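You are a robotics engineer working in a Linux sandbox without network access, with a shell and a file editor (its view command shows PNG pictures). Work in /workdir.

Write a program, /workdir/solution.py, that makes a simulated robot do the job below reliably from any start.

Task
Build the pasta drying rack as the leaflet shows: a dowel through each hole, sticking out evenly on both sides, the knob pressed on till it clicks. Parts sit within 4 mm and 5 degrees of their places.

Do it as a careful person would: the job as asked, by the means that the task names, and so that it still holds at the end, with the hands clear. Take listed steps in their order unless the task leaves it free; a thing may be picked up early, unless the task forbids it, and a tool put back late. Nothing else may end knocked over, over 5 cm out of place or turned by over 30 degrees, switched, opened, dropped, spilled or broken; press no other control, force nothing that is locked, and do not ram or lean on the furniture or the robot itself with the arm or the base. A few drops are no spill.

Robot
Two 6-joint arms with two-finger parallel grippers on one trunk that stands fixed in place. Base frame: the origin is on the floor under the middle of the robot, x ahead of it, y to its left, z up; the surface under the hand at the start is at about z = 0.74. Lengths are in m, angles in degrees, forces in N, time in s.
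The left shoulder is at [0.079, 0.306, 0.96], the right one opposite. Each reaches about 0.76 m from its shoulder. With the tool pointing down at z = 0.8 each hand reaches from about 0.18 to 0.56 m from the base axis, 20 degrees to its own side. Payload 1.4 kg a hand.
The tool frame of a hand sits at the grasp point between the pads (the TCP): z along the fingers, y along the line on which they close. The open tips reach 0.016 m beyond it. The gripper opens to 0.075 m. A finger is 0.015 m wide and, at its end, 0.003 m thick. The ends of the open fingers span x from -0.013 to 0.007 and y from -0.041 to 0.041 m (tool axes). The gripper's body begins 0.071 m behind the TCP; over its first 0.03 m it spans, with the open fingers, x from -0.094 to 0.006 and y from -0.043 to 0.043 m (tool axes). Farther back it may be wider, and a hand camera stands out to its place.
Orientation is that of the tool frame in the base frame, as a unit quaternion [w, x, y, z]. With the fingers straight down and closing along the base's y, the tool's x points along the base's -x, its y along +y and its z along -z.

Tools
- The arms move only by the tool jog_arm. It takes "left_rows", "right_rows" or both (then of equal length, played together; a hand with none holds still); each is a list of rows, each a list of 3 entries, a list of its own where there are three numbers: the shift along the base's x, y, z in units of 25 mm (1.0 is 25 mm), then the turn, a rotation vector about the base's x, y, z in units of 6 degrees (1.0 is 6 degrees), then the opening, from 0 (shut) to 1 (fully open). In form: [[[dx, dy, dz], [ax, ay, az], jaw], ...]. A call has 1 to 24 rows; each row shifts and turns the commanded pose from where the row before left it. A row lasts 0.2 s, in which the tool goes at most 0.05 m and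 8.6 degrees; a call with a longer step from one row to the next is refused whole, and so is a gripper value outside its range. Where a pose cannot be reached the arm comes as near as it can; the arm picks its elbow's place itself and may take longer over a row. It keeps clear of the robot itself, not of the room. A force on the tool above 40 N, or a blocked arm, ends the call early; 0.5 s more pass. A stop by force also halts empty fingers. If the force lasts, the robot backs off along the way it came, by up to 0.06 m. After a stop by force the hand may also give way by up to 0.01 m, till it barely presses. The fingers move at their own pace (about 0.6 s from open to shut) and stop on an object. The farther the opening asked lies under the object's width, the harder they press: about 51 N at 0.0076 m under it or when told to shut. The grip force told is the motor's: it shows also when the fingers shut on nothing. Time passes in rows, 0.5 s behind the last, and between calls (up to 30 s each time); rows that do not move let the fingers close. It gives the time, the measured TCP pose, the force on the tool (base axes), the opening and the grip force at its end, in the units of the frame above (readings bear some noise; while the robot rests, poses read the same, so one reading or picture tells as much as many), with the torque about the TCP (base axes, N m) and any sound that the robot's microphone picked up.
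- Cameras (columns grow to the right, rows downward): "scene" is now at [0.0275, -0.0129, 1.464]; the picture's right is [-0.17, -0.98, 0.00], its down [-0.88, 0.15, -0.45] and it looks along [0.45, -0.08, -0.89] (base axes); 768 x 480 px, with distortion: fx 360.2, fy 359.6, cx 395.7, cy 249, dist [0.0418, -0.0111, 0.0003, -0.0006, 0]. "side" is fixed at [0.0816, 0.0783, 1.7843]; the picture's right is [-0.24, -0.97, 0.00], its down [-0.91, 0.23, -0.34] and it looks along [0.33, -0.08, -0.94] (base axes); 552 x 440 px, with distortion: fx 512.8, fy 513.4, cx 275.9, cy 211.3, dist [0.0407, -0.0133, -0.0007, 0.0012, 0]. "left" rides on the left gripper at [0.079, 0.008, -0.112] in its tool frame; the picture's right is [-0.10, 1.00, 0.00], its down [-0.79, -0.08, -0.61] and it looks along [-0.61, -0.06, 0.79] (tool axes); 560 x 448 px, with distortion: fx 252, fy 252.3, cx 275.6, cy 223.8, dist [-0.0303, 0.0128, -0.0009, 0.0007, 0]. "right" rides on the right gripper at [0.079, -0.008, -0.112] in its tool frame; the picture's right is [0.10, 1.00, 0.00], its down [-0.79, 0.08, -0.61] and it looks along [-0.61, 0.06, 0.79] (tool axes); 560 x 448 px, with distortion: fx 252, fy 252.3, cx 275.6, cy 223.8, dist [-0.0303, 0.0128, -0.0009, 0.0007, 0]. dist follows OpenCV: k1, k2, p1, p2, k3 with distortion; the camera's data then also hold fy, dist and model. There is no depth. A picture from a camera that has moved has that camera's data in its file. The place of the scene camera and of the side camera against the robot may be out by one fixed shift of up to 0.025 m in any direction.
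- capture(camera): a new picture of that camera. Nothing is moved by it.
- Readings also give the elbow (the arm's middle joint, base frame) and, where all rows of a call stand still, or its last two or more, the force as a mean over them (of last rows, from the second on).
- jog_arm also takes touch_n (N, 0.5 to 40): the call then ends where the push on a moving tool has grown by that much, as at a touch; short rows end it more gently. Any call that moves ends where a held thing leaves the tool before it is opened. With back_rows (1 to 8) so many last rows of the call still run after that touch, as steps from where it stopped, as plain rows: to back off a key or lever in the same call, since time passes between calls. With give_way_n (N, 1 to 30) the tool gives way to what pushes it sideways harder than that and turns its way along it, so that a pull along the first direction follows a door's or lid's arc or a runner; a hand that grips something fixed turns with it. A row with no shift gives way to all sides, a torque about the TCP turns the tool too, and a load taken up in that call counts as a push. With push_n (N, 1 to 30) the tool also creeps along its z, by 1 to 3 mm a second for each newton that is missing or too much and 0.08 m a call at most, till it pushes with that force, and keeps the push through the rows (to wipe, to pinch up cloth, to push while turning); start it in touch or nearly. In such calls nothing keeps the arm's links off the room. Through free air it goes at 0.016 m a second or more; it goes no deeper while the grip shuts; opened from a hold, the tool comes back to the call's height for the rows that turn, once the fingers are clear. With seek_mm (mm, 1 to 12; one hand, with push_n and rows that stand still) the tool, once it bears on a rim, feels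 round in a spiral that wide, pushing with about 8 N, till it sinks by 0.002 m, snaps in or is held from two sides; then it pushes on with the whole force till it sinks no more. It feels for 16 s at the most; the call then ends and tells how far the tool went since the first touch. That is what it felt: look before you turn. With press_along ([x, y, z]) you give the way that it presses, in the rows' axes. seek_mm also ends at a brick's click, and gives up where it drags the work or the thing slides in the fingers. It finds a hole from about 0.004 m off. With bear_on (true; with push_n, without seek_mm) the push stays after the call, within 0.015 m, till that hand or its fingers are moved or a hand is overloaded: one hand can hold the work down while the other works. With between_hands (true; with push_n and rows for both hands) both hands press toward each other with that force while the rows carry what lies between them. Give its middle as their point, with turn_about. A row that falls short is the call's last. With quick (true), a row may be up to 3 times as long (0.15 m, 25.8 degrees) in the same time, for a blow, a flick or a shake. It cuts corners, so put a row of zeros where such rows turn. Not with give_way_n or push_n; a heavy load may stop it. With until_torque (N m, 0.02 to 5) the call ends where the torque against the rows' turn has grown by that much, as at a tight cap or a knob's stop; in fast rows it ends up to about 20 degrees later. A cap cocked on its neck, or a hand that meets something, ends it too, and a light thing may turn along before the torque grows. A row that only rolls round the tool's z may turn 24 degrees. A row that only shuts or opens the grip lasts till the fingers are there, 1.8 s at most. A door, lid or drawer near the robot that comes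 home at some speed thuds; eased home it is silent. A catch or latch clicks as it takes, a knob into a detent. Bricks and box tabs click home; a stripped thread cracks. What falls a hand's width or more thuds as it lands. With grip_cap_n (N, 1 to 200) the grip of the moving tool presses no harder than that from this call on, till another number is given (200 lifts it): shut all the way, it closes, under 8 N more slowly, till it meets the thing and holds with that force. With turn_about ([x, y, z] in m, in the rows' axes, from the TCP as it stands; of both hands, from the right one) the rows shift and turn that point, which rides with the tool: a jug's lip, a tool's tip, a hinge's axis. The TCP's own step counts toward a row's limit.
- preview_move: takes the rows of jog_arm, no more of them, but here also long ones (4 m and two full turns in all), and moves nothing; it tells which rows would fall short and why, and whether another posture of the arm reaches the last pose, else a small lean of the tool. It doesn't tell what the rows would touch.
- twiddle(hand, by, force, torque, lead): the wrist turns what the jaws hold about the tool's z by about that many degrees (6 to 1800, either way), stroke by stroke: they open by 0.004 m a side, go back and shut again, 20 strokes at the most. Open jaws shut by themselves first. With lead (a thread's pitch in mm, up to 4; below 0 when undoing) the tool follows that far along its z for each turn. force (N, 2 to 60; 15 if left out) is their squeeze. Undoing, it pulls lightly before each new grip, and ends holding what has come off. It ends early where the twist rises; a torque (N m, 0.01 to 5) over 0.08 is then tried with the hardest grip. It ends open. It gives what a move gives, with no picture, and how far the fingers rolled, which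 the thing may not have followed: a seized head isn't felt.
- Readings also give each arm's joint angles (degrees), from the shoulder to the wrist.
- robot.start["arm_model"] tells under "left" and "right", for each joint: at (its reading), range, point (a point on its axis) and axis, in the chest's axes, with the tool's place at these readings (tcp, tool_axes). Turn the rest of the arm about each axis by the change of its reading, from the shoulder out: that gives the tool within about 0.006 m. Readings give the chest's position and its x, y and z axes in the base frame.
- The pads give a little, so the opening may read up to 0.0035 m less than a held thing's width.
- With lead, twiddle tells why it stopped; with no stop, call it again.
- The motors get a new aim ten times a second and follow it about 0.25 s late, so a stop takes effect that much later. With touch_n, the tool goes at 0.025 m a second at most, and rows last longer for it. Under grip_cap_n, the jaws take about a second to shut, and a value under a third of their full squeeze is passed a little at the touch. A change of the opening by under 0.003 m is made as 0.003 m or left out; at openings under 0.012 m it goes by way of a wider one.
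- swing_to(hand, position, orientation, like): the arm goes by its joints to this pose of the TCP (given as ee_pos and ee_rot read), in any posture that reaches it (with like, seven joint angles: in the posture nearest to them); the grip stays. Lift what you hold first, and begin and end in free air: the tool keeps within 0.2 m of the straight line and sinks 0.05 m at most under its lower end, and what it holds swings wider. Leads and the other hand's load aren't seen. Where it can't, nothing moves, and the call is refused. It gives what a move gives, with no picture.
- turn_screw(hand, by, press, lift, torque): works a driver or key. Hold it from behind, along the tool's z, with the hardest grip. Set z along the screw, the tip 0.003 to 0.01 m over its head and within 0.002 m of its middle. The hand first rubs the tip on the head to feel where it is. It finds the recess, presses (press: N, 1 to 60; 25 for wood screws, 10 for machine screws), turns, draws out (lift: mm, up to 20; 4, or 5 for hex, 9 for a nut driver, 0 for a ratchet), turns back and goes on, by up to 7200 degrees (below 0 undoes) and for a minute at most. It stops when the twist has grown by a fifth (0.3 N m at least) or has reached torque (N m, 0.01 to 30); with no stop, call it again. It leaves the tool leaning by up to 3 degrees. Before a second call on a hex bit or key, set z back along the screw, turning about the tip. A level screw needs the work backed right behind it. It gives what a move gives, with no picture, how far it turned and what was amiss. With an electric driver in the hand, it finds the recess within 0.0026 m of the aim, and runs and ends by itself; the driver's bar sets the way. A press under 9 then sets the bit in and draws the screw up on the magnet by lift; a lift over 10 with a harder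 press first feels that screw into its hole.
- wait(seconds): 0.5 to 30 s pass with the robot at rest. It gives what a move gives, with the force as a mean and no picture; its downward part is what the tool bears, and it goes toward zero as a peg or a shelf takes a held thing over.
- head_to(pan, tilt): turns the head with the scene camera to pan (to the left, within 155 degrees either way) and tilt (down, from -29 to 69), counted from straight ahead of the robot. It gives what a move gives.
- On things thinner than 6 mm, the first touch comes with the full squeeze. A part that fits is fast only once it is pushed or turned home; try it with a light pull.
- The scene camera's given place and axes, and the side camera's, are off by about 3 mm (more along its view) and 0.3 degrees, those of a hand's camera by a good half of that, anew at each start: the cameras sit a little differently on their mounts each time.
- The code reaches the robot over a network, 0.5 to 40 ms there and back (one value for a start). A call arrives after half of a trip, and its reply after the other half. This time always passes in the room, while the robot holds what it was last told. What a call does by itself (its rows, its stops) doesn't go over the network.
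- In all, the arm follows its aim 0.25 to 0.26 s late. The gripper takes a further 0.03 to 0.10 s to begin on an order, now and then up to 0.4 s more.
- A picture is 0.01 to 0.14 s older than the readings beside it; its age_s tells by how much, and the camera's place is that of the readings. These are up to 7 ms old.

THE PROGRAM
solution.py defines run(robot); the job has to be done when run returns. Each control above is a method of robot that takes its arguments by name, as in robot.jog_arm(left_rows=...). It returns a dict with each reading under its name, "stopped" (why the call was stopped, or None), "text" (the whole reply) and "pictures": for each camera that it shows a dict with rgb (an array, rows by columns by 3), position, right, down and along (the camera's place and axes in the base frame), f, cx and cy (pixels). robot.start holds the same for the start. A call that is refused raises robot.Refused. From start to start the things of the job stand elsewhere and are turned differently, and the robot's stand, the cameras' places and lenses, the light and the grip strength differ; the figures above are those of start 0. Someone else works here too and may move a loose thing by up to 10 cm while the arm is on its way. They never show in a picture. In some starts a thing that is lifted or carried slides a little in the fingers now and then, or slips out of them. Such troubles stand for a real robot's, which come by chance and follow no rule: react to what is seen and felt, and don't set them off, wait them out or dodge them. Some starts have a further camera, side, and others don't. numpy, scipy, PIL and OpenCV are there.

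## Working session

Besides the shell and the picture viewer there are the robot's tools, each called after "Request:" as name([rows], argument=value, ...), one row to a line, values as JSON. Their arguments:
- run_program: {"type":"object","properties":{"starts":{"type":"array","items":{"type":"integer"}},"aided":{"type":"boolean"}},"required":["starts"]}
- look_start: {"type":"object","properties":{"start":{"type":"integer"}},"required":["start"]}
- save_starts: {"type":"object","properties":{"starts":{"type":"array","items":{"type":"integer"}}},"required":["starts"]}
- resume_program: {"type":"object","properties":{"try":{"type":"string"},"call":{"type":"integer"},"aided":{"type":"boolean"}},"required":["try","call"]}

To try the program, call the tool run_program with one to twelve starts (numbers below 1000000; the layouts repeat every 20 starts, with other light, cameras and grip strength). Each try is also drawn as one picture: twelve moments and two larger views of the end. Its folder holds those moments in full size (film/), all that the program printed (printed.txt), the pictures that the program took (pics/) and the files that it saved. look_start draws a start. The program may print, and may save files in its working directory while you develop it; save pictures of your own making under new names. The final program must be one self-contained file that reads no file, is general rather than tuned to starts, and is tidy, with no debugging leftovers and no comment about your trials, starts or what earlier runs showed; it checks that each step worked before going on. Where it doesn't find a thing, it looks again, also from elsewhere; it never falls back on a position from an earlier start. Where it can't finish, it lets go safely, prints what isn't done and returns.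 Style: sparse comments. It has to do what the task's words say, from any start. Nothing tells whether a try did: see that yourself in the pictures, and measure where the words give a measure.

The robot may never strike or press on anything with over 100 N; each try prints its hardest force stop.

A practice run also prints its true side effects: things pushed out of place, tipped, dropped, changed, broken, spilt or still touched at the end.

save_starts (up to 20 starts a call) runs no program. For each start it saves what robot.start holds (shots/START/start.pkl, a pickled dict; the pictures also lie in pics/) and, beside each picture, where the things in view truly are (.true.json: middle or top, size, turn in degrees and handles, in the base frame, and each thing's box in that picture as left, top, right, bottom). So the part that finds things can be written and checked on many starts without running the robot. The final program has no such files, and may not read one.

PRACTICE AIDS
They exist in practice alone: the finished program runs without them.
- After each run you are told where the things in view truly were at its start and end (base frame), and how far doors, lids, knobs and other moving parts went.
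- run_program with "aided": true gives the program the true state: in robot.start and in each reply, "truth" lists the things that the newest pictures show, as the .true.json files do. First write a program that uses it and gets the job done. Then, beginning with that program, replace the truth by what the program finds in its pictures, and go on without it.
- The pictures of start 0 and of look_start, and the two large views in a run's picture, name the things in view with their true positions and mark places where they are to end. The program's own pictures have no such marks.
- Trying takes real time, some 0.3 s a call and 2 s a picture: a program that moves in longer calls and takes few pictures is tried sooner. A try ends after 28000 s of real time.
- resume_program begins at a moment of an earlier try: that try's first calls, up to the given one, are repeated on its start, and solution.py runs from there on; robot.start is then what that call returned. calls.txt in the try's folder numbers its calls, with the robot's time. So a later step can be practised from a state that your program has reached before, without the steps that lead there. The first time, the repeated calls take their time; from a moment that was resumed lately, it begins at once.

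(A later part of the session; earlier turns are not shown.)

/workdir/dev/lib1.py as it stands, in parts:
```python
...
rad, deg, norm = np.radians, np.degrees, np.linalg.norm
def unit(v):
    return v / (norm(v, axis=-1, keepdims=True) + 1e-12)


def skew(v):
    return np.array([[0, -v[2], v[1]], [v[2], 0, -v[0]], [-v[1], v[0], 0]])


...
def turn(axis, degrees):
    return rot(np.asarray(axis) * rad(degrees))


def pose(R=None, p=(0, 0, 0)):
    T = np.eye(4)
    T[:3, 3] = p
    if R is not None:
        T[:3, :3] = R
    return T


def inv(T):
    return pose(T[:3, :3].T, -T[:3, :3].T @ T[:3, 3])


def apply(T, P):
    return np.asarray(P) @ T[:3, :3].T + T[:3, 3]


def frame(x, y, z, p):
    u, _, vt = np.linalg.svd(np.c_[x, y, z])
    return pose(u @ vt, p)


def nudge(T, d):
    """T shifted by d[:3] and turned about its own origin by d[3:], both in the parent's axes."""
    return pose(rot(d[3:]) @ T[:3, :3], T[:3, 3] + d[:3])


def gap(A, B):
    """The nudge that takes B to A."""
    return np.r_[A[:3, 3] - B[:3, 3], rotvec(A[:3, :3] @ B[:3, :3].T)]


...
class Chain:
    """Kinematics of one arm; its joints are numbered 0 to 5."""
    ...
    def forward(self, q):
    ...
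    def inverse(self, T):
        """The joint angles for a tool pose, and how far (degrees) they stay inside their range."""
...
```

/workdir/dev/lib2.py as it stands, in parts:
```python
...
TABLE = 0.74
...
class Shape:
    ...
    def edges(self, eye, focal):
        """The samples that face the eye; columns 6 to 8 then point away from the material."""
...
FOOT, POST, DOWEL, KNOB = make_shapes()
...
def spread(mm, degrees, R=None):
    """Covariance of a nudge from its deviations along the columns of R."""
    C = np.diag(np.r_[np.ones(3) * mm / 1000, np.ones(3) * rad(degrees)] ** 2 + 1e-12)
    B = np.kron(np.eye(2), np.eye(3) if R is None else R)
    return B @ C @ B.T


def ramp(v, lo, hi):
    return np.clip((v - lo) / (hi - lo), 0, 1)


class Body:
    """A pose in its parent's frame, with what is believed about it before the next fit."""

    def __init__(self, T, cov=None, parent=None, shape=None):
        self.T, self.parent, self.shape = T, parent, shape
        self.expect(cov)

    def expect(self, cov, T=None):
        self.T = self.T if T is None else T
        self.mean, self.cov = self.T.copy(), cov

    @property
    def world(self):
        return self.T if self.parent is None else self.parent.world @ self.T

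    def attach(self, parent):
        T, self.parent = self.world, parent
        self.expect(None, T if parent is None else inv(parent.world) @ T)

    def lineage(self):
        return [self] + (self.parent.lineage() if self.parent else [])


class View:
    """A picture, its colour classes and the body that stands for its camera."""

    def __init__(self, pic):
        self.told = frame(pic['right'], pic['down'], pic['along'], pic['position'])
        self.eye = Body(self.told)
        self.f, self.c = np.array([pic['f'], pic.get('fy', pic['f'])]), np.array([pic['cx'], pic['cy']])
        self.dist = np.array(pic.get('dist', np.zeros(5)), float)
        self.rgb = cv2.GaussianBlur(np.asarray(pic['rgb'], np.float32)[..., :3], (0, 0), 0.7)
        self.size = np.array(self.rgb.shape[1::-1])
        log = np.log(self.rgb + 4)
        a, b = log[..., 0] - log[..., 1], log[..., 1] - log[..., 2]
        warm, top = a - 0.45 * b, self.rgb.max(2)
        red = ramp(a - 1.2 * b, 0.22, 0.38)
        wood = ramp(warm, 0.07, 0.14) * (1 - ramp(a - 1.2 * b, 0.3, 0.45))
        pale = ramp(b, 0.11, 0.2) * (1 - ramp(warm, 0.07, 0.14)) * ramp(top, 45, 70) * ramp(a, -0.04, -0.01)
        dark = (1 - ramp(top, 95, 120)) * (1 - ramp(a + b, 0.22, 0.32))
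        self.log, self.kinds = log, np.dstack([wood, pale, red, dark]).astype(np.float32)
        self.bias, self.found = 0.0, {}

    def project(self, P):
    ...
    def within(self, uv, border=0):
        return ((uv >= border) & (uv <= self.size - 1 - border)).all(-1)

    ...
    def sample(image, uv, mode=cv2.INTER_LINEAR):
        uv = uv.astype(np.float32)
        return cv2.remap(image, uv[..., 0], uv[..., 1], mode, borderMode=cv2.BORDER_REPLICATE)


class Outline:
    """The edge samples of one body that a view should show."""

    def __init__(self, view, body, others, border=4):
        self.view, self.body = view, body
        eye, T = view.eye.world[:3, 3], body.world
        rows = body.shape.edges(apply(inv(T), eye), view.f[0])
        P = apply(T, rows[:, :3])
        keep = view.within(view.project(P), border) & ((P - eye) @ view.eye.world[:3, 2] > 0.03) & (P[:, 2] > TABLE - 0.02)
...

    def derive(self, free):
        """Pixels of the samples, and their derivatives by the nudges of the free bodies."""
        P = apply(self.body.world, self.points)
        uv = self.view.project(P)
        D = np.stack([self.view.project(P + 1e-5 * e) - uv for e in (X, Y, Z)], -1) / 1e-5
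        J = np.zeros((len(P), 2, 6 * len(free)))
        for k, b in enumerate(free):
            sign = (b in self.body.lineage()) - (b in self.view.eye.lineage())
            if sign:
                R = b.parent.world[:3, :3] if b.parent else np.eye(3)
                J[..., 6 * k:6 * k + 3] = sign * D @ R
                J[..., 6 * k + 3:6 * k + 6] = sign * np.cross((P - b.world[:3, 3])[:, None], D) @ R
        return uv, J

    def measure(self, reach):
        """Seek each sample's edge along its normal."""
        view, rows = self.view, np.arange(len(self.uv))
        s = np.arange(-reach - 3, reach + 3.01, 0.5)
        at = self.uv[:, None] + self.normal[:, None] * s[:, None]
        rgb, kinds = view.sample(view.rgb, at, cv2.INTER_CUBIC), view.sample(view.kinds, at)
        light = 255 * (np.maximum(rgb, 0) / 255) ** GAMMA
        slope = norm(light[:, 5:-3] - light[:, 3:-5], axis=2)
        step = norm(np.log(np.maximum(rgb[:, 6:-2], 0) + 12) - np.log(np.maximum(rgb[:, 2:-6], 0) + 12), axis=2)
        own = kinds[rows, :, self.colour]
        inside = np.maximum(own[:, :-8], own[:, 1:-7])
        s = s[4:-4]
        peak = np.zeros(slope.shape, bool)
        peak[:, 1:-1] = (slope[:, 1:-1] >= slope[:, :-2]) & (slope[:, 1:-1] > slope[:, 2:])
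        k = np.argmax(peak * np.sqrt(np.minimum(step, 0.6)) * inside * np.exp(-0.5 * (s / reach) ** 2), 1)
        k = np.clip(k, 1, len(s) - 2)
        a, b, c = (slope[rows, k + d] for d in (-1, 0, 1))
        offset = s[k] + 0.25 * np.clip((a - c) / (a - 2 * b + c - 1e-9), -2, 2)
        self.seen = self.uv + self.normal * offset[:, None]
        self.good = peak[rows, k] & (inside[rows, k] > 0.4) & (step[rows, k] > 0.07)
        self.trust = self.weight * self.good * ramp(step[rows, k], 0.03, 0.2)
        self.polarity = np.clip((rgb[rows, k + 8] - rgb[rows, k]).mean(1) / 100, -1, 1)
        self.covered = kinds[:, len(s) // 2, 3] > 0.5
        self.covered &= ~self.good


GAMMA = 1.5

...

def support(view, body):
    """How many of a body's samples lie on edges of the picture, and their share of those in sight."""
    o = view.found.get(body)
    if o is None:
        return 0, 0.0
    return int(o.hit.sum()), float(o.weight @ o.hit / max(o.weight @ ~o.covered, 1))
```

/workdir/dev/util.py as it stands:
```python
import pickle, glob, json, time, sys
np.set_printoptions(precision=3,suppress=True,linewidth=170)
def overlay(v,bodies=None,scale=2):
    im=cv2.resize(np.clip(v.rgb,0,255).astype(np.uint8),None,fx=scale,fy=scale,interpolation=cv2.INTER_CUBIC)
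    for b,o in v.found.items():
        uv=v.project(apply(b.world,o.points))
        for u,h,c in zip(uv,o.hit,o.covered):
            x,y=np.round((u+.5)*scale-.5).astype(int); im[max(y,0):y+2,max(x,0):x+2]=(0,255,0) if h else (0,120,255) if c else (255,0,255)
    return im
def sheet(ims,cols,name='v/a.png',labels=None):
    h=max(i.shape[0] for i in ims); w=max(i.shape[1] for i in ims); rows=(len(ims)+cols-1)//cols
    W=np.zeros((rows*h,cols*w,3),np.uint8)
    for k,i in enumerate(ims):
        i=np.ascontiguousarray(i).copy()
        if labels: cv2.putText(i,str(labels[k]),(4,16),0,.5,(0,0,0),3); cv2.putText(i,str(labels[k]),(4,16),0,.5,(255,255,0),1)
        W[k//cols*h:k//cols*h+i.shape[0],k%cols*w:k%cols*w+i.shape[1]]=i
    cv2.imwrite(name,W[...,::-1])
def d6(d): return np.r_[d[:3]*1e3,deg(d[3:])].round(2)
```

View /workdir/start0/pics/000_scene.png

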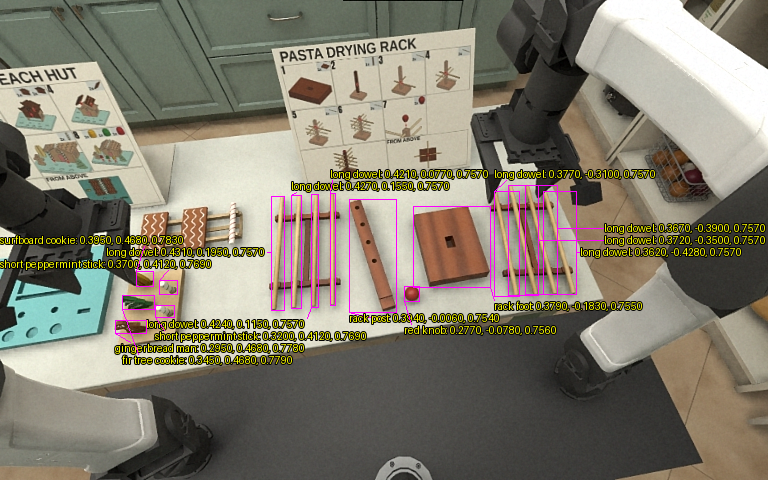

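```bash
cd /workdir; cp dev/lib2.py dev/lib2_old.py; python - <<'E'
s=open('dev/lib2.py').read()
head=s[:s.index('class Body:')]
view=s[s.index('class View:'):s.index('class Outline:')]
outl=s[s.index('class Outline:'):s.index('GAMMA = 1.5')]
view=view.replace('''    def __init__(self, pic):
        self.told = frame(pic['right'], pic['down'], pic['along'], pic['position'])
        self.eye = Body(self.told)
''','''    def __init__(self, pic, eye):
        self.eye = eye
''')
a=outl.index('    def derive(self, free):'); b=outl.index('    def measure(self, reach):')
outl=outl[:a]+'''    def derive(self):
        """Pixels of the samples, and their derivatives by a nudge of the body."""
        T = self.body.world
        P = apply(T, self.points)
        uv = self.view.project(P)
        D = np.stack([self.view.project(P + 1e-5 * e) - uv for e in (X, Y, Z)], -1) / 1e-5
        return uv, np.concatenate([D, np.cross((P - T[:3, 3])[:, None], D)], 2)

'''+outl[b:].replace('** GAMMA','** 1.5')
body='''def camera_pose(pic):
    return frame(pic['right'], pic['down'], pic['along'], pic['position'])


class Body:
    """A pose in its parent's frame."""

    def __init__(self, T, parent=None, shape=None):
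        self.T, self.parent, self.shape, self.basis = T, parent, shape, np.eye(6)

    @property
    def world(self):
        return self.T if self.parent is None else self.parent.world @ self.T

    @property
    def place(self):
        return self.world[:3, 3]

    def step(self, d):
        self.T = nudge(self.T, d)


class Flange(Body):
    """The end of an arm; what is unknown about it are the offsets of the joints' readings."""

    def __init__(self, chain):
        super().__init__(np.eye(4))
        self.chain, self.q, self.offsets = chain, chain.q0, np.zeros(6)

    def step(self, d):
        self.offsets = self.offsets + d
        self.T, self.basis = self.chain.forward(self.q + self.offsets)[0], self.chain.jacobian(self.q + self.offsets)


'''
belief='''class Belief:
    """One Gaussian over the errors of all bodies, arms and cameras: an iterated Kalman filter on picture edges."""

    def __init__(self):
        self.slots, self.C = {}, np.zeros((0, 0))

    def forget(self, body, cov):
        if body not in self.slots:
            self.slots[body] = slice(len(self.C), len(self.C) + 6)
            self.C = np.pad(self.C, (0, 6))
        self.fade(body, 0.0, cov)
        return body

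    def fade(self, body, keep, cov):
        s = self.slots[body]
        self.C[s] *= keep
        self.C[:, s] *= keep
        self.C[s, s] += cov

    def loosen(self, body, cov):
        self.fade(body, 1.0, cov)

    def jacobian(self, body, at):
        J = np.zeros((6, len(self.C)))
        while body is not None:
            if body in self.slots:
                B = np.kron(np.eye(2), body.parent.world[:3, :3] if body.parent else np.eye(3))
                B[:3, 3:] = -skew(at - body.place) @ B[3:, 3:]
                J[:, self.slots[body]] = B @ body.basis
            body = body.parent
        return J

    def between(self, body, other):
        return self.jacobian(body, body.place) - self.jacobian(other, body.place)

    def attach(self, body, parent):
        T, P = body.world, parent.world if parent else np.eye(4)
        F = np.eye(len(self.C))
        F[self.slots[body]] = np.kron(np.eye(2), P[:3, :3].T) @ self.between(body, parent)
        self.C, body.parent, body.T = F @ self.C @ F.T, parent, inv(P) @ T

    def step(self, d):
        for body, s in self.slots.items():
            body.step(d[s])

    def save(self):
        return self.C.copy(), [(b, dict(vars(b))) for b in self.slots]

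    def restore(self, saved):
        self.C = saved[0].copy()
        for body, values in saved[1]:
            vars(body).update(values)

    def root(self):
        size, V = np.linalg.eigh(self.C)
        return V * np.sqrt(np.maximum(size, 0))

    def search(self, view, bodies, others, L, rounds=6, count=700):
        """Coarse alignment: draw errors from the prior and give the draw that fits the picture best."""
        rng = np.random.default_rng(0)
        outlines = [o for o in (Outline(view, b, others, -15) for b in bodies) if len(o.uv)]
        if not outlines:
            return np.zeros(len(L))
        pick = rng.permutation(sum(len(o.uv) for o in outlines))[:260]
        J = np.concatenate([o.derive()[1] @ (self.between(o.body, view.eye) @ L) for o in outlines])[pick]
        uv, normal, colour, depth, weight = (np.concatenate([getattr(o, k) for o in outlines])[pick]
                                             for k in ('uv', 'normal', 'colour', 'depth', 'weight'))
        _, size, V = np.linalg.svd(np.einsum('ij,ijk->ik', normal, J) / np.sqrt(len(uv)), full_matrices=False)
        V, size = V[size > 0.15], size[size > 0.15]
        if not len(size) or size[0] < 1.0:
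            return np.zeros(len(L))
        J = (J @ V.T).astype(np.float32)
        seeds, width = np.zeros((1, len(size))), np.full(len(size), 1.3)
        for tolerance in np.geomspace(np.clip(size[0] * 0.7, 2.0, 8.0), 1.5, rounds):
            z = np.vstack([seeds, seeds[rng.integers(len(seeds), size=count)] + rng.normal(size=(count, len(size))) * width])
            at = uv + (z.astype(np.float32) @ J.reshape(-1, len(size)).T).reshape(len(z), -1, 2)
            inner = at - normal * np.minimum(tolerance, depth / 2)[:, None]
            outer = at + normal * np.minimum(tolerance, np.maximum(depth / 2, 2.5))[:, None]
            kinds = view.sample(view.kinds, inner)
            contrast = norm(view.sample(view.log, inner) - view.sample(view.log, outer), axis=2)
            match = np.take_along_axis(kinds, colour[None, :, None], 2)[..., 0] * ramp(contrast, 0.05, 0.4)
            match = np.where(view.within(at), np.maximum(match, 0.35 * kinds[..., 3]), 0.35)
            score = match @ weight / weight.sum() - 0.004 * (z * z).sum(1)
            seeds = z[np.argsort(-score)[:12]]
            width = np.minimum(width, np.maximum(0.8 * tolerance / size, 0.05))
        return V.T @ seeds[0]

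    def fit(self, views, bodies, others, reaches=(4, 3, 2, 1.5, 1.5)):
        """Take in what the views show of the bodies; the others only hide them."""
        L, others = self.root(), list(bodies) + [b for b in others if b not in bodies]
        n, z, free = len(L), np.zeros(len(L)), np.eye(len(L))
        for view in views:
            d = free @ self.search(view, bodies, others, L @ free)
            self.step(L @ d)
            z += d
            H = np.linalg.inv(free @ free.T)
            for o in (Outline(view, b, others) for b in bodies):
                A = np.einsum('ij,ijk->ik', o.normal, o.derive()[1]) @ self.between(o.body, view.eye) @ L
                H += A.T @ A / (0.1 * len(A) + 1)
            free = np.linalg.cholesky(np.linalg.inv(H))
        for reach in reaches:
            outlines = [o for o in (Outline(v, b, others) for v in views for b in bodies) if len(o.uv) > 3]
            for v in views:
                v.found = {}
            for o in outlines:
                o.measure(reach)
                o.view.found[o.body] = o
            for _ in range(2):
                H = np.diag(np.r_[np.ones(n), np.full(len(views), 0.15 ** -2)])
                g = -H @ np.r_[z, [v.bias for v in views]]
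                for o in outlines:
                    uv, J = o.derive()
                    A = np.c_[np.einsum('ij,ijk->ik', o.normal, J), -o.polarity]
                    miss = ((o.seen - uv) * o.normal).sum(1) + o.polarity * o.view.bias
                    w = (o.trust / 0.45) ** 2 / (1 + (miss / (0.28 * reach)) ** 2) ** 1.5
                    o.hit = o.good & (abs(miss) < 0.8)
                    B = np.zeros((7, len(H)))
                    B[:6, :n], B[6, n + views.index(o.view)] = self.between(o.body, o.view.eye) @ L, 1
                    H += B.T @ (A.T @ (A * w[:, None])) @ B
                    g += B.T @ (A.T @ (w * miss))
                d = np.linalg.solve(H, g)
                self.step(L @ d[:n])
                z += d[:n]
                for v, bias in zip(views, d[n:]):
                    v.bias += bias
        self.C = L @ np.linalg.inv(H)[:n, :n] @ L.T
        return z @ z


'''
sup=s[s.index('def support(view, body):'):]
open('dev/lib2.py','w').write(head+body+view+outl+belief+sup)
E
cat > dev/lib3.py <<'E'


# ---------------------------------------------------------------- arms and cameras

OPENING = 0.075
PARKED = rad([-50, -10, 115, 60, 90, 0])


class Arm:
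    def __init__(self, rig, side, reply):
        self.rig, self.side = rig, side
        self.chain = Chain(reply['arm_model'][side], reply['chest position'])
        belief = rig.belief
        self.flange = belief.forget(Flange(self.chain), np.diag(rad([0.9, 0.9, 0.9, 2.0, 2.0, 2.0]) ** 2))
        self.hand = belief.forget(Body(np.eye(4), self.flange), spread(0.9, 0.2))
        self.told = None
        self.read(reply)
        self.mount = inv(self.told) @ camera_pose(reply['pictures'][side])
        self.eye = belief.forget(Body(self.mount.copy(), self.hand), spread(1.5, 0.2))
        self.aim, self.jaw, self.held = self.told, reply[side + '_width'] / OPENING, None

    def read(self, reply):
        w, *v = reply[self.side + '_ee_rot']
        self.force, self.width = np.array(reply[self.side + '_wrist_force']), reply[self.side + '_width']
        self.update(pose(Rotation.from_quat([*v, w]).as_matrix(), reply[self.side + '_ee_pos']))

    def update(self, told):
        """Play and sag are learnt from pictures, but hold only near where they were seen."""
        if self.told is not None:
            d = gap(told, self.told)
            way = norm(d[:3]) + 0.2 * norm(d[3:])
            keep = np.exp(-way / 0.12) * (1 - 0.05 * ramp(way, 0.0005, 0.002))
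            d = gap(self.hand.T, np.eye(4))
            self.hand.T = nudge(np.eye(4), keep * d)
            self.rig.belief.fade(self.hand, keep, (1 - keep ** 2) * spread(0.9, 0.2))
        self.told = told
        self.flange.q = self.chain.inverse(told)[0]
        self.flange.step(0.0)

    @property
    def T(self):
        return self.hand.world

    def joints(self, T):
        """The joint readings at which the hand truly has this pose."""
        return self.chain.inverse(T @ inv(self.hand.T))[0] - self.flange.offsets

    def reading(self, T):
        return self.chain.forward(self.joints(T))[0]

    def play(self, aims, rest=2, jaw=None, **options):
        """Send the arm through these commanded poses, one row each; says why it stopped, if it did."""
        self.jaw = self.jaw if jaw is None else float(np.clip(jaw / OPENING, 0, 1))
        aims = [self.aim] + list(aims)
        aims += aims[-1:] * rest
        steps = [gap(b, a) for a, b in zip(aims, aims[1:])]
        rows = [[(d[:3] / 0.025).tolist(), (deg(d[3:]) / 6).tolist(), self.jaw] for d in steps]
        for k in range(0, len(rows), 24):
            reply = self.rig.call('jog_arm', **{self.side + '_rows': rows[k:k + 24]}, **options)
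            if reply['stopped']:
                self.aim = self.told
                return reply['stopped']
        self.aim = aims[-1]
        return None

    def shift(self, d, pace=0.02, **options):
        n = int(max(norm(d[:3]) / pace, norm(d[3:]) / min(6 * pace, rad(7)))) + 1
        return self.play([nudge(self.aim, d * k / n) for k in range(1, n + 1)], **options)

    def line(self, T, pace=0.02, **options):
        return self.shift(gap(self.reading(T), self.told), pace, **options)

    def swing(self, q, pace=0.035, **options):
        start, n = self.chain.inverse(self.aim)[0], 1
        while True:
            aims = [self.aim] + [self.chain.forward(start + (q - start) * k / n)[0] for k in range(1, n + 1)]
            steps = np.array([gap(b, a) for a, b in zip(aims, aims[1:])])
            excess = max(norm(steps[:, :3], axis=1).max() / pace, norm(steps[:, 3:], axis=1).max() / rad(8))
            if excess <= 1:
                return self.play(aims[1:], **options)
            n = max(n + 1, int(n * excess))

    def settle(self, T, within=0.001, tries=5):
        for _ in range(tries):
            d = gap(self.reading(T), self.told)
            if norm(d[:3]) < within and norm(d[3:]) < 6 * within:
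                return True
            self.shift(d, rest=1)
        return False

    def grip(self, width, **options):
        self.play([], rest=2, jaw=width, **options)


class Rig:
    def __init__(self, robot):
        self.robot, self.belief = robot, Belief()
        self.arms = [Arm(self, side, robot.start) for side in ('left', 'right')]
        self.scene_eye = None

    def call(self, name, **arguments):
        self.reply = getattr(self.robot, name)(**arguments)
        for arm in self.arms:
            arm.read(self.reply)
        return self.reply

    def picture(self, arm=None):
        name = arm.side if arm else 'scene'
        pic = self.robot.capture(camera=name)['pictures'][name]
        if arm:
            arm.update(camera_pose(pic) @ inv(arm.mount))
        elif self.scene_eye is None:
            self.scene_eye = self.belief.forget(Body(camera_pose(pic)), spread(12, 0.35))
        return View(pic, arm.eye if arm else self.scene_eye)
E
python - <<'E'
import pickle,json
s=pickle.load(open('/workdir/shots/8/start.pkl','rb'))
print({k:v for k,v in s.items() if k not in('pictures','text','arm_model')})
print({k:v for k,v in s['pictures']['left'].items() if k!='rgb'})
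for n in range(20):
    t=json.load(open(f'/workdir/shots/{n}/pics/000_scene.true.json'))
    t=t['things'] if isinstance(t,dict) and 'things' in t else t
    print(n,[(o['name'][:9],o.get('centre'),o.get('yaw')) for o in t if o['name'] in('rack foot','rack post','red knob') or 'leaflet' in o['name']])
E
```

```text
{'stopped': None, 'time': 0.0, 'left_ee_pos': [0.3101, 0.1243, 0.9652], 'left_ee_rot': [0.001, 0.002, 1.0, -0.004], 'left_wrist_force': [0.2, 0.6, 0.6], 'left_torque': [-0.03, 0.03, 0.01], 'left_width': 0.075, 'left_finger_force': 0.1, 'left_joint angles': [30.8, 15.3, 0.0, 90.6, 73.9, 89.7, 30.5], 'left_elbow': [0.137, 0.254, 1.215], 'right_ee_pos': [0.3483, -0.186, 0.9653], 'right_ee_rot': [0.001, -0.003, 1.0, 0.004], 'right_wrist_force': [-0.3, -0.2, 0.5], 'right_torque': [-0.02, 0.0, -0.02], 'right_width': 0.075, 'right_finger_force': 0.2, 'right_joint angles': [18.8, 17.2, 0.0, 88.1, 74.5, 89.6, 18.5], 'right_elbow': [0.1531, -0.2678, 1.2119], 'chest position': [-0.0001, -0.0002, 0.9598], 'chest axes': [[1.0, 0.0, 0.0], [0.0, 1.0, 0.0], [0.0, 0.0, 1.0]], 'head pan, tilt': [-1.0, 62.9]}
{'position': array([0.2309, 0.1332, 1.0775]), 'right': array([ 0.1017,  0.9948, -0.0064]), 'down': array([ 0.7857, -0.0765,  0.6139]), 'along': array([ 0.6102, -0.0675, -0.7894]), 'f': 252.0, 'cx': 275.6, 'cy': 223.8, 'fy': 252.3, 'dist': array([-0.0303,  0.0128, -0.0009,  0.0007,  0.    ]), 'model': 'radial', 'age_s': 0.04}
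0 [('rack foot', [0.379, -0.183, 0.755], -179.0), ('rack post', [0.394, -0.006, 0.754], -82.0), ('red knob', [0.277, -0.078, 0.756], -175.0)]
1 [('rack foot', [0.405, -0.09, 0.755], -105.0), ('rack post', [0.339, 0.059, 0.754], -86.0), ('red knob', [0.249, -0.128, 0.756], -98.0), ('leaflet', [0.634, -0.038, 0.873], -92.0)]
2 [('rack foot', [0.26, -0.149, 0.755], -175.0), ('rack post', [0.327, -0.03, 0.754], -91.0), ('red knob', [0.396, -0.23, 0.756], 64.0), ('leaflet', [0.585, -0.16, 0.873], -91.0)]
3 [('rack foot', [0.301, -0.052, 0.755], 84.0), ('rack post', [0.351, 0.07, 0.754], -90.0), ('red knob', [0.459, -0.069, 0.756], -160.0), ('leaflet', [0.623, -0.073, 0.873], -89.0)]
4 [('rack foot', [0.353, -0.007, 0.755], -102.0), ('rack post', [0.314, 0.12, 0.754], -90.0), ('red knob', [0.222, -0.118, 0.756], 59.0), ('leaflet', [0.583, -0.133, 0.873], -92.0)]
5 [('rack foot', [0.368, -0.112, 0.755], -90.0), ('rack post', [0.298, 0.03, 0.754], -91.0), ('red knob', [0.269, -0.143, 0.756], 103.0), ('leaflet', [0.581, -0.101, 0.873], -87.0)]
6 [('rack foot', [0.382, -0.107, 0.755], -85.0), ('rack post', [0.354, 0.026, 0.754], -93.0), ('red knob', [0.259, -0.117, 0.756], 31.0), ('leaflet', [0.624, -0.123, 0.873], -89.0)]
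7 [('rack foot', [0.282, -0.006, 0.755], -84.0), ('rack post', [0.298, 0.127, 0.754], -93.0), ('red knob', [0.326, -0.149, 0.756], -175.0), ('leaflet', [0.579, 0.045, 0.873], -93.0)]
8 [('rack foot', [0.44, -0.035, 0.755], -89.0), ('rack post', [0.39, 0.114, 0.754], -88.0), ('red knob', [0.336, -0.035, 0.756], 110.0), ('leaflet', [0.679, -0.017, 0.873], -89.0)]
9 [('rack foot', [0.558, -0.061, 0.755], -127.0), ('rack post', [0.493, 0.107, 0.754], -95.0), ('red knob', [0.361, -0.004, 0.756], -156.0)]
10 [('rack foot', [0.456, -0.109, 0.755], -94.0), ('rack post', [0.487, 0.031, 0.754], -91.0), ('red knob', [0.581, -0.126, 0.756], -94.0)]
11 [('rack foot', [0.305, -0.154, 0.755], 22.0), ('rack post', [0.343, -0.019, 0.754], -89.0), ('red knob', [0.446, -0.279, 0.756], 130.0)]
12 [('rack foot', [0.462, 0.044, 0.755], 157.0), ('rack post', [0.363, 0.175, 0.754], -90.0), ('red knob', [0.312, -0.045, 0.756], 155.0), ('leaflet', [0.694, 0.04, 0.873], -90.0)]
13 [('rack foot', [0.456, -0.011, 0.755], -90.0), ('rack post', [0.38, 0.123, 0.754], -94.0), ('red knob', [0.355, -0.059, 0.756], 93.0), ('leaflet', [0.681, 0.053, 0.873], -91.0)]
14 [('rack foot', [0.375, -0.06, 0.755], 166.0), ('rack post', [0.293, 0.068, 0.754], -90.0), ('red knob', [0.233, 0.0, 0.756], -2.0), ('leaflet', [0.594, -0.06, 0.873], -90.0)]
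15 [('rack foot', [0.399, -0.017, 0.755], -85.0), ('rack post', [0.388, 0.113, 0.754], -88.0), ('red knob', [0.533, -0.047, 0.756], 91.0), ('leaflet', [0.684, -0.04, 0.873], -92.0)]
16 [('rack foot', [0.346, -0.127, 0.755], -90.0), ('rack post', [0.341, 0.022, 0.754], -93.0), ('red knob', [0.246, -0.215, 0.756], 169.0), ('leaflet', [0.617, -0.102, 0.873], -90.0)]
17 [('rack foot', [0.498, -0.033, 0.755], -9.0), ('rack post', [0.464, 0.103, 0.754], -95.0), ('red knob', [0.336, -0.06, 0.756], -98.0)]
18 [('rack foot', [0.486, -0.009, 0.755], -74.0), ('rack post', [0.443, 0.123, 0.754], -89.0), ('red knob', [0.311, -0.118, 0.756], 91.0), ('leaflet', [0.725, -0.076, 0.873], -91.0)]
19 [('rack foot', [0.278, -0.066, 0.755], -80.0), ('rack post', [0.31, 0.069, 0.754], -91.0), ('red knob', [0.431, -0.122, 0.756], -34.0), ('leaflet', [0.583, -0.103, 0.873], -90.0)]
```

```bash
cd /workdir; cat > dev/expbase.py <<'E'

import pickle
np.set_printoptions(precision=2,suppress=True,linewidth=170)
def d6(d): return np.r_[d[:3]*1e3,deg(d[3:])].round(2)
def overlay(v,scale=2):
    im=cv2.resize(np.clip(v.rgb,0,255).astype(np.uint8),None,fx=scale,fy=scale,interpolation=cv2.INTER_CUBIC)
    for b,o in v.found.items():
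        uv=v.project(apply(b.world,o.points))
        for u,h,c in zip(uv,o.hit,o.covered):
            x,y=np.round((u+.5)*scale-.5).astype(int); im[max(y,0):y+2,max(x,0):x+2]=(0,255,0) if h else (0,120,255) if c else (255,0,255)
    return im
LYING=np.array([[0,0,1],[0,-1,0],[1,0,0.]])
class W: pass
def from_truth(rig,truth):
    w=W(); B=rig.belief; w.dowels=[]; w.n=0; flat=spread([2,2,.3],[.1,.1,1])
    for o in truth:
        c=np.array(o['centre']); n=o['name']
        if n=='rack foot': w.foot=B.forget(Body(pose(turn(Z,o['yaw']),[*c[:2],TABLE]),None,FOOT),flat)
        if n=='rack post':
            R=turn(Z,o['yaw']+90)@LYING; w.post=B.forget(Body(pose(R,c-R@[0,0,.141]),None,POST),spread([2,3,.3],[.1,.1,1]))
        if n=='red knob': w.knob=B.forget(Body(pose(None,c),None,KNOB),flat)
        if n=='long dowel': w.dowels.append(B.forget(Body(pose(turn(Z,(o['yaw']+90)%180-90),c),None,DOWEL),spread([2,2,.7],[.1,.3,1])))
    w.all=[w.foot,w.post,w.knob]+w.dowels
    return w
def look(rig,w,arms,bodies,tag=''):
    vs=[rig.picture(a) for a in arms]; chi=rig.belief.fit(vs,bodies,w.all)
    for v,a in zip(vs,arms):
        cv2.imwrite(f'o{w.n:02d}_{a.side if a else "scene"}.jpg',overlay(v)[...,::-1]); w.n+=1
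    print(w.n-1,tag,'chi %.0f'%chi,[[(c,round(s,2)) for c,s in (support(v,b) for b in bodies[:3])] for v in vs])
def go(arm,T,**kw): return arm.swing(arm.joints(T),**kw)
def aim_cam(arm,target,direction,dist,off=12,roll=0):
    z0=unit(np.array(direction,float)); y=unit(np.cross(Z,z0)); R=np.c_[np.cross(y,z0),y,z0]
    R=R@turn(Z,roll)@turn(Y,off)
    return pose(R,target-z0*dist-R@arm.mount[:3,3])
def keep(rig,w,name):
    r=rig.robot; rig.robot=None; rep=rig.reply; rig.reply=None
    print('checkpoint',name); rig.robot=r; rig.reply=rep
def calib(rig,w):
    L,R=rig.arms
    for a in rig.arms: a.swing(PARKED)
    rig.call('head_to',pan=-5,tilt=60); rig.call('wait',seconds=.5)
    look(rig,w,[None],w.all,'scene')
    for a in rig.arms:
        for q in([30,0,100,65,90,0],[35,10,95,70,70,-50],[20,10,95,50,110,50],[35,-15,120,35,90,10]):
            a.swing(rad(q),rest=3); look(rig,w,[a],w.all,'cal')
        print(deg(a.flange.offsets),d6(gap(a.eye.T,a.mount)))
        a.swing(PARKED)
E
cat > dev/exp4.py <<'E'
def run(robot):
    rig=Rig(robot); L,R=rig.arms; B=rig.belief
    for a in rig.arms: a.swing(PARKED)
    rig.call('head_to',pan=-5,tilt=60); rig.call('wait',seconds=.5)
    w=from_truth(rig,robot.capture(camera='scene').get('truth') or rig.reply['truth'])
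    calib(rig,w)
    G=pose(np.diag([1,-1,-1.])@np.array([[0,0,1],[0,1,0],[-1,0,0.]]),[0.002,0,0.15])
    G=pose(np.c_[-Z,-Y,-X],[0.002,0,0.156])
    T=w.post.world@G; print(T)
    go(L,nudge(T,np.r_[0,0,.08,0,0,0]),jaw=.055); look(rig,w,[L],w.all,'above post')
    T=w.post.world@G; L.settle(nudge(T,np.r_[0,0,.08,0,0,0])); L.line(T); L.settle(T); L.grip(0); print('width',L.width)
    B.attach(w.post,L.hand); B.loosen(w.post,spread([1,1.5,1],[1,1,2]))
    L.shift(np.r_[0,0,.15,0,0,0]); look(rig,w,[L],[w.post],'held'); print(d6(gap(w.post.T,inv(G))))
    seat=w.foot.world@pose(None,[0,0,.008]); seat=seat@pose(turn(Z,90))
    if seat[0,0]>0: seat=seat@pose(turn(Z,180))
    rel=inv(w.foot.world)@seat
    def target(h): return w.foot.world@rel@pose(None,[0,0,h])@inv(w.post.T)
    print(deg(L.joints(target(.06))))
    go(L,target(.1)); L.line(target(.035)); L.settle(target(.035))
    m=apply(w.foot.world,[0,0,.05])
    for d in ([.6,.5,-.6],[-.1,.8,-.6]):
        T=aim_cam(R,m,d,.24); print(deg(R.joints(T))); go(R,T,rest=3); look(rig,w,[R],[w.post,w.foot],'obs'); print(d6(gap(L.T,target(.035))))
    for k in range(5):
        L.line(target(.026)); look(rig,w,[R],[w.post,w.foot],'servo'); e=gap(w.post.world,w.foot.world@rel@pose(None,[0,0,.026])); print(d6(e))
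        if norm(e[:2])<.0004 and norm(e[3:])<rad(.6): break
    for k in range(8):
        s=L.shift(np.r_[0,0,-.005,0,0,0],pace=.003); print(s,d6(gap(w.post.world,w.foot.world@rel)),d6(gap(L.aim,L.told)),L.force,rig.reply['text'][-80:] if 'click' in rig.reply['text'] else '')
    B.loosen(w.post,spread(1,1)); B.loosen(w.foot,spread([1,1,.1],[.1,.1,1])); look(rig,w,[R],[w.post,w.foot],'in'); print(d6(gap(w.post.world,w.foot.world@rel)))
    print(rig.reply['text'])
E
cat dev/lib1.py dev/lib2.py dev/lib3.py dev/expbase.py dev/exp4.py > solution.py; python -c "import solution"
```

```text
(no output)
```

Request:
run_program(starts=[8], aided=true)

```text
start 8: the program ran to its end; ended at 98 s after 68 calls; force stops 0; side effects: rack post is still touched; picture: runs/008_start8/film.png
truly, at the start (base frame, m): rack foot middle [0.44, -0.035, 0.755], turned -89.0 degrees; rack post middle [0.39, 0.114, 0.754], turned -88.0 degrees; long dowel middle [0.384, 0.305, 0.757], turned 6.0 degrees; long dowel middle [0.388, 0.265, 0.757], turned 6.0 degrees; long dowel middle [0.422, -0.185, 0.757], turned -2.0 degrees; long dowel middle [0.421, -0.225, 0.757], turned -2.0 degrees; long dowel middle [0.392, 0.225, 0.757], turned 6.0 degrees; long dowel middle [0.396, 0.187, 0.757], turned 6.0 degrees; long dowel middle [0.42, -0.265, 0.757], turned -2.0 degrees; long dowel middle [0.418, -0.304, 0.757], turned -2.0 degrees; red knob middle [0.336, -0.035, 0.756], turned 110.0 degrees; dowel rest middle [0.42, -0.244, 0.748], turned -92.0 degrees; dowel rest middle [0.39, 0.246, 0.748], turned -84.0 degrees; leaflet middle [0.679, -0.017, 0.873], turned -89.0 degrees; long peppermint stick middle [0.515, 0.396, 0.758], turned -90.0 degrees;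 short peppermint stick middle [0.32, 0.512, 0.769], turned -90.0 degrees
truly, at the end (base frame, m): rack foot middle [0.44, -0.035, 0.755], turned -89.0 degrees; rack post middle [0.453, -0.012, 0.912], turned -82.0 degrees; long dowel middle [0.384, 0.305, 0.757], turned 6.0 degrees; long dowel middle [0.388, 0.265, 0.757], turned 6.0 degrees; long dowel middle [0.422, -0.185, 0.757], turned -2.0 degrees; long dowel middle [0.421, -0.225, 0.757], turned -2.0 degrees; long dowel middle [0.392, 0.225, 0.757], turned 6.0 degrees; long dowel middle [0.396, 0.187, 0.757], turned 6.0 degrees; long dowel middle [0.42, -0.265, 0.757], turned -2.0 degrees; long dowel middle [0.418, -0.304, 0.757], turned -2.0 degrees; red knob middle [0.336, -0.035, 0.756], turned 110.0 degrees; dowel rest middle [0.42, -0.244, 0.748], turned -92.0 degrees; leaflet middle [0.679, -0.017, 0.873], turned -89.0 degrees; dowel rest middle [0.39, 0.246, 0.748], turned -84.0 degrees; long peppermint stick middle [0.515, 0.396, 0.758], turned -90.0 degrees
.04  0.11 -0.34]
[ 58.47  28.55 120.47 -60.41 148.97  -0.62]
[ 34.58   8.16 120.91  10.81  86.38  -5.95]
11 obs chi 63 [[(106, 0.41), (48, 0.48)]]
[-0.27 39.18 -1.65 -0.19  0.38 11.93]
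[ 18.58  29.99  88.38  52.59  49.64 -77.66]
12 obs chi 64 [[(155, 0.66), (83, 1.0)]]
[ -2.94  -5.96 -10.26   3.69   1.44  -1.98]
13 servo chi 16 [[(159, 0.66), (61, 0.96)]]
[-2.48 -4.19  0.44  0.97  0.26 -2.05]
14 servo chi 10 [[(154, 0.66), (51, 0.97)]]
[ 0.26 -5.27  1.    0.26 -0.2  -1.8 ]
15 servo chi 3 [[(147, 0.65), (50, 0.97)]]
[ 0.92 -2.72  1.17 -0.   -0.27 -0.72]
16 servo chi 3 [[(121, 0.65), (49, 0.95)]]
[ 0.85 -2.2   0.83 -0.84 -0.16  0.3 ]
17 servo chi 22 [[(14, 0.1), (87, 1.0)]]
[ 8.45 12.56  5.13 -1.74 -0.86  5.06]
None [ 9.75 11.36 30.55 -2.48 -1.35  5.16] [ 1.61 -0.54  2.04 -1.69 -0.5   0.38] [-0.9  0.   0.8] 
None [ 9.75 12.58 24.2  -2.43 -1.18  5.43] [ 1.11 -1.34  3.34 -1.76 -0.68  0.14] [-0.9  0.5  0.8] 
None [11.72 11.21 21.71 -3.08 -1.67  5.6 ] [ 0.61 -1.54  0.94 -1.14 -0.16 -0.03] [-3.2  3.1  4.1] 
None [12.98  9.75 21.4  -3.73 -2.25  6.11] [ 1.11 -1.64 -3.56 -0.51  0.42 -0.53] [-2.7  4.4  5.9] 
None [15.3  10.17 20.7  -3.97 -2.81  6.36] [ 0.41 -2.54 -7.76 -0.29  0.99 -0.8 ] [-1.6  2.6  8.4] 
None [17.82 10.33 20.26 -4.29 -3.53  6.85] [  0.01  -3.34 -12.16  -0.     1.72  -1.32] [-4.2  4.2 11.9] 
None [20.15  9.11 19.83 -5.03 -4.11  6.95] [ -0.59  -3.94 -16.46   0.7    2.32  -1.42] [-3.6  5.4 13.7] 
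None [22.83  8.52 19.25 -5.43 -4.75  7.19] [ -1.39  -4.24 -20.66   1.07   2.98  -1.69] [-3.2  5.  16.9] 
18 in chi 43 [[(77, 0.71), (86, 1.0)]]
[16.05 10.35 23.59 -5.52 -0.79  6.57]
time: 98.2
left_ee_pos: [0.4427, -0.015, 0.9304]
left_ee_rot: [0.735, -0.094, 0.672, 0.01]
left_wrist_force: [-3.2, 5.0, 16.9]
left_mean force: [-3.28, 5.45, 16.89]
left_torque: [0.66, 0.43, 0.04]
left_width: 0.0279
left_finger_force: 54.5
left_joint angles: [57.4, 40.6, 0.0, 121.2, -82.9, 155.6, -2.9]
left_elbow: [0.163, 0.1391, 1.161]
right_ee_pos: [0.4402, -0.1026, 0.8992]
right_ee_rot: [-0.238, 0.707, -0.615, -0.256]
right_wrist_force: [-0.1, -0.5, 0.6]
right_mean force: [-1.09, -0.11, 0.97]
right_torque: [-0.01, -0.05, -0.07]
right_width: 0.075
right_finger_force: 0.1
right_joint angles: [17.5, 29.3, 0.0, 89.0, 52.0, 50.0, -77.0]
right_elbow: [0.202, -0.2549, 1.1902]
left joints allow a turn about the tool's z of: [120.0, -80.0]
chest position: [-0.0003, -0.0001, 0.9598]
chest axes: [[1.0, 0.0, 0.0003], [0.0, 1.0, -0.0001], [-0.0003, 0.0001, 1.0]]
head pan, tilt: [-4.9, 60.1]
```

```bash
cd /workdir; head -30 runs/008_start8/printed.txt; cat > dev/sh.py <<'E'
import sys,glob,cv2,numpy as np
exec(open('/workdir/dev/util.py').read())
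d=glob.glob(f'/workdir/runs/{sys.argv[1]}*')[0]; sc=float(sys.argv[2]); cols=int(sys.argv[3])
fs=[f for n in sys.argv[4:] for f in sorted(glob.glob(f'{d}/o{int(n):02d}_*')+glob.glob(f'{d}/o{int(n):03d}_*'))]
fs=list(dict.fromkeys(fs))
sheet([cv2.resize(cv2.imread(f)[...,::-1],None,fx=sc,fy=sc,interpolation=cv2.INTER_AREA) for f in fs],cols,'/workdir/v/a.png',[f.split('/')[-1] for f in fs])
E
python dev/sh.py 008 .5 3 10 11 12 13 16 17
```

```text
0 scene chi 15 [[(144, 0.99), (145, 1.0), (48, 1.0)]]
1 cal chi 44 [[(156, 0.97), (240, 0.99), (43, 0.9)]]
2 cal chi 9 [[(129, 0.92), (275, 0.98), (41, 0.85)]]
3 cal chi 13 [[(0, 0.0), (27, 0.96), (0, 0.0)]]
4 cal chi 16 [[(165, 0.99), (125, 0.98), (38, 0.79)]]
[-0.38  0.75 -0.36  0.77  0.52  0.17] [-0.77  0.48 -0.37  0.11  0.23 -0.02]
5 cal chi 49 [[(159, 0.96), (246, 0.8), (41, 0.85)]]
6 cal chi 10 [[(163, 0.98), (282, 0.87), (38, 0.79)]]
7 cal chi 14 [[(0, 0.0), (0, 0.0), (0, 0.0)]]
8 cal chi 16 [[(134, 0.99), (282, 0.97), (11, 1.0)]]
[-0.23 -0.35  0.48 -0.35  0.14  1.85] [ 2.84  0.15 -1.39 -0.23  0.12  0.01]
[[-1.   -0.04  0.    0.4 ]
 [-0.04  1.    0.    0.11]
 [-0.    0.   -1.    0.76]
 [ 0.    0.    0.    1.  ]]
9 above post chi 23 [[(99, 0.88), (154, 1.0), (26, 0.54)]]
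width 0.0276
10 held chi 6 [[(104, 0.92)]]
[ 3.17 -1.93 -0.26  0.04  0.11 -0.34]
[ 58.47  28.55 120.47 -60.41 148.97  -0.62]
[ 34.58   8.16 120.91  10.81  86.38  -5.95]
11 obs chi 63 [[(106, 0.41), (48, 0.48)]]
[-0.27 39.18 -1.65 -0.19  0.38 11.93]
[ 18.58  29.99  88.38  52.59  49.64 -77.66]
12 obs chi 64 [[(155, 0.66), (83, 1.0)]]
[ -2.94  -5.96 -10.26   3.69   1.44  -1.98]
13 servo chi 16 [[(159, 0.66), (61, 0.96)]]
[-2.48 -4.19  0.44  0.97  0.26 -2.05]
14 servo chi 10 [[(154, 0.66), (51, 0.97)]]
[ 0.26 -5.27  1.    0.26 -0.2  -1.8 ]
```

View /workdir/v/a.png

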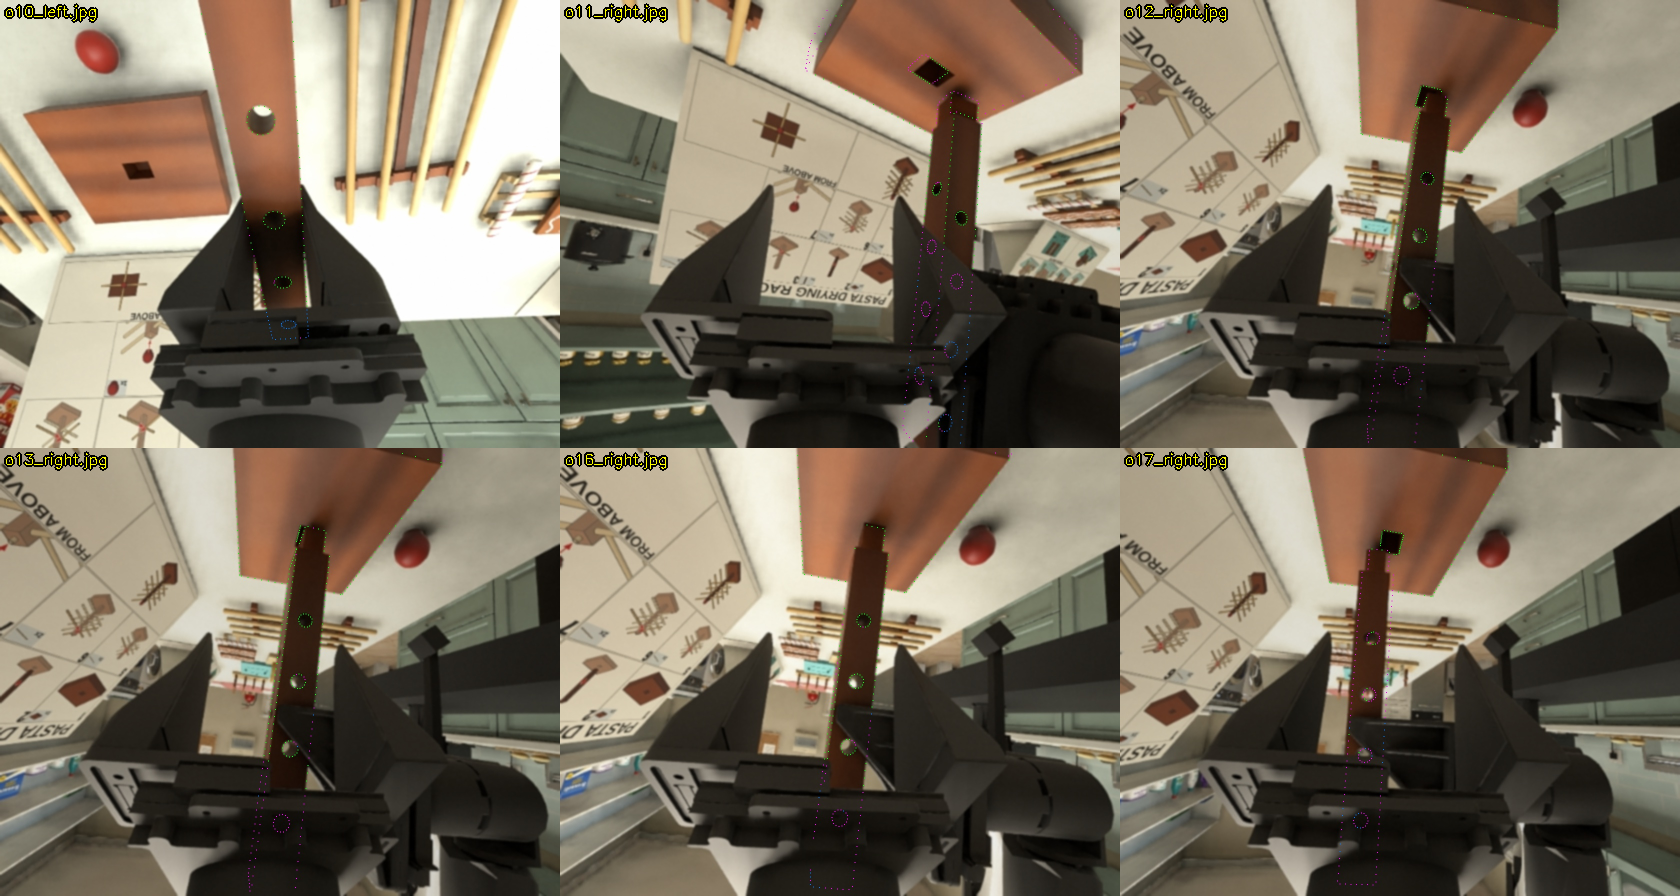

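```bash
cd /workdir; sed -n 38,70p runs/008_start8/calls.txt | cut -c1-220; ls runs/008_start8
```

```text
38 63.3 s jog_arm
39 65.8 s jog_arm
40 65.9 s capture
41 70.1 s jog_arm
42 71.6 s jog_arm
43 72.5 s jog_arm
44 73.4 s jog_arm
45 74.3 s jog_arm
46 78.5 s jog_arm
47 78.5 s capture
48 81.5 s jog_arm
49 81.5 s capture
50 82.8 s jog_arm
51 82.8 s capture
52 84.0 s jog_arm
53 84.0 s capture
54 85.2 s jog_arm
55 85.2 s capture
56 86.3 s jog_arm
57 86.3 s capture
58 87.5 s jog_arm
59 87.5 s capture
60 88.9 s jog_arm
61 90.2 s jog_arm
62 91.6 s jog_arm
63 92.9 s jog_arm
64 94.2 s jog_arm
65 95.5 s jog_arm
66 96.8 s jog_arm
67 98.2 s jog_arm
68 98.2 s capture
calls.txt
film
film.png
o00_scene.jpg
o01_left.jpg
o02_left.jpg
o03_left.jpg
o04_left.jpg
o05_right.jpg
o06_right.jpg
o07_right.jpg
o08_right.jpg
o09_left.jpg
o10_left.jpg
o11_right.jpg
o12_right.jpg
o13_right.jpg
o14_right.jpg
o15_right.jpg
o16_right.jpg
o17_right.jpg
o18_right.jpg
pics
printed.txt
solution.py
```

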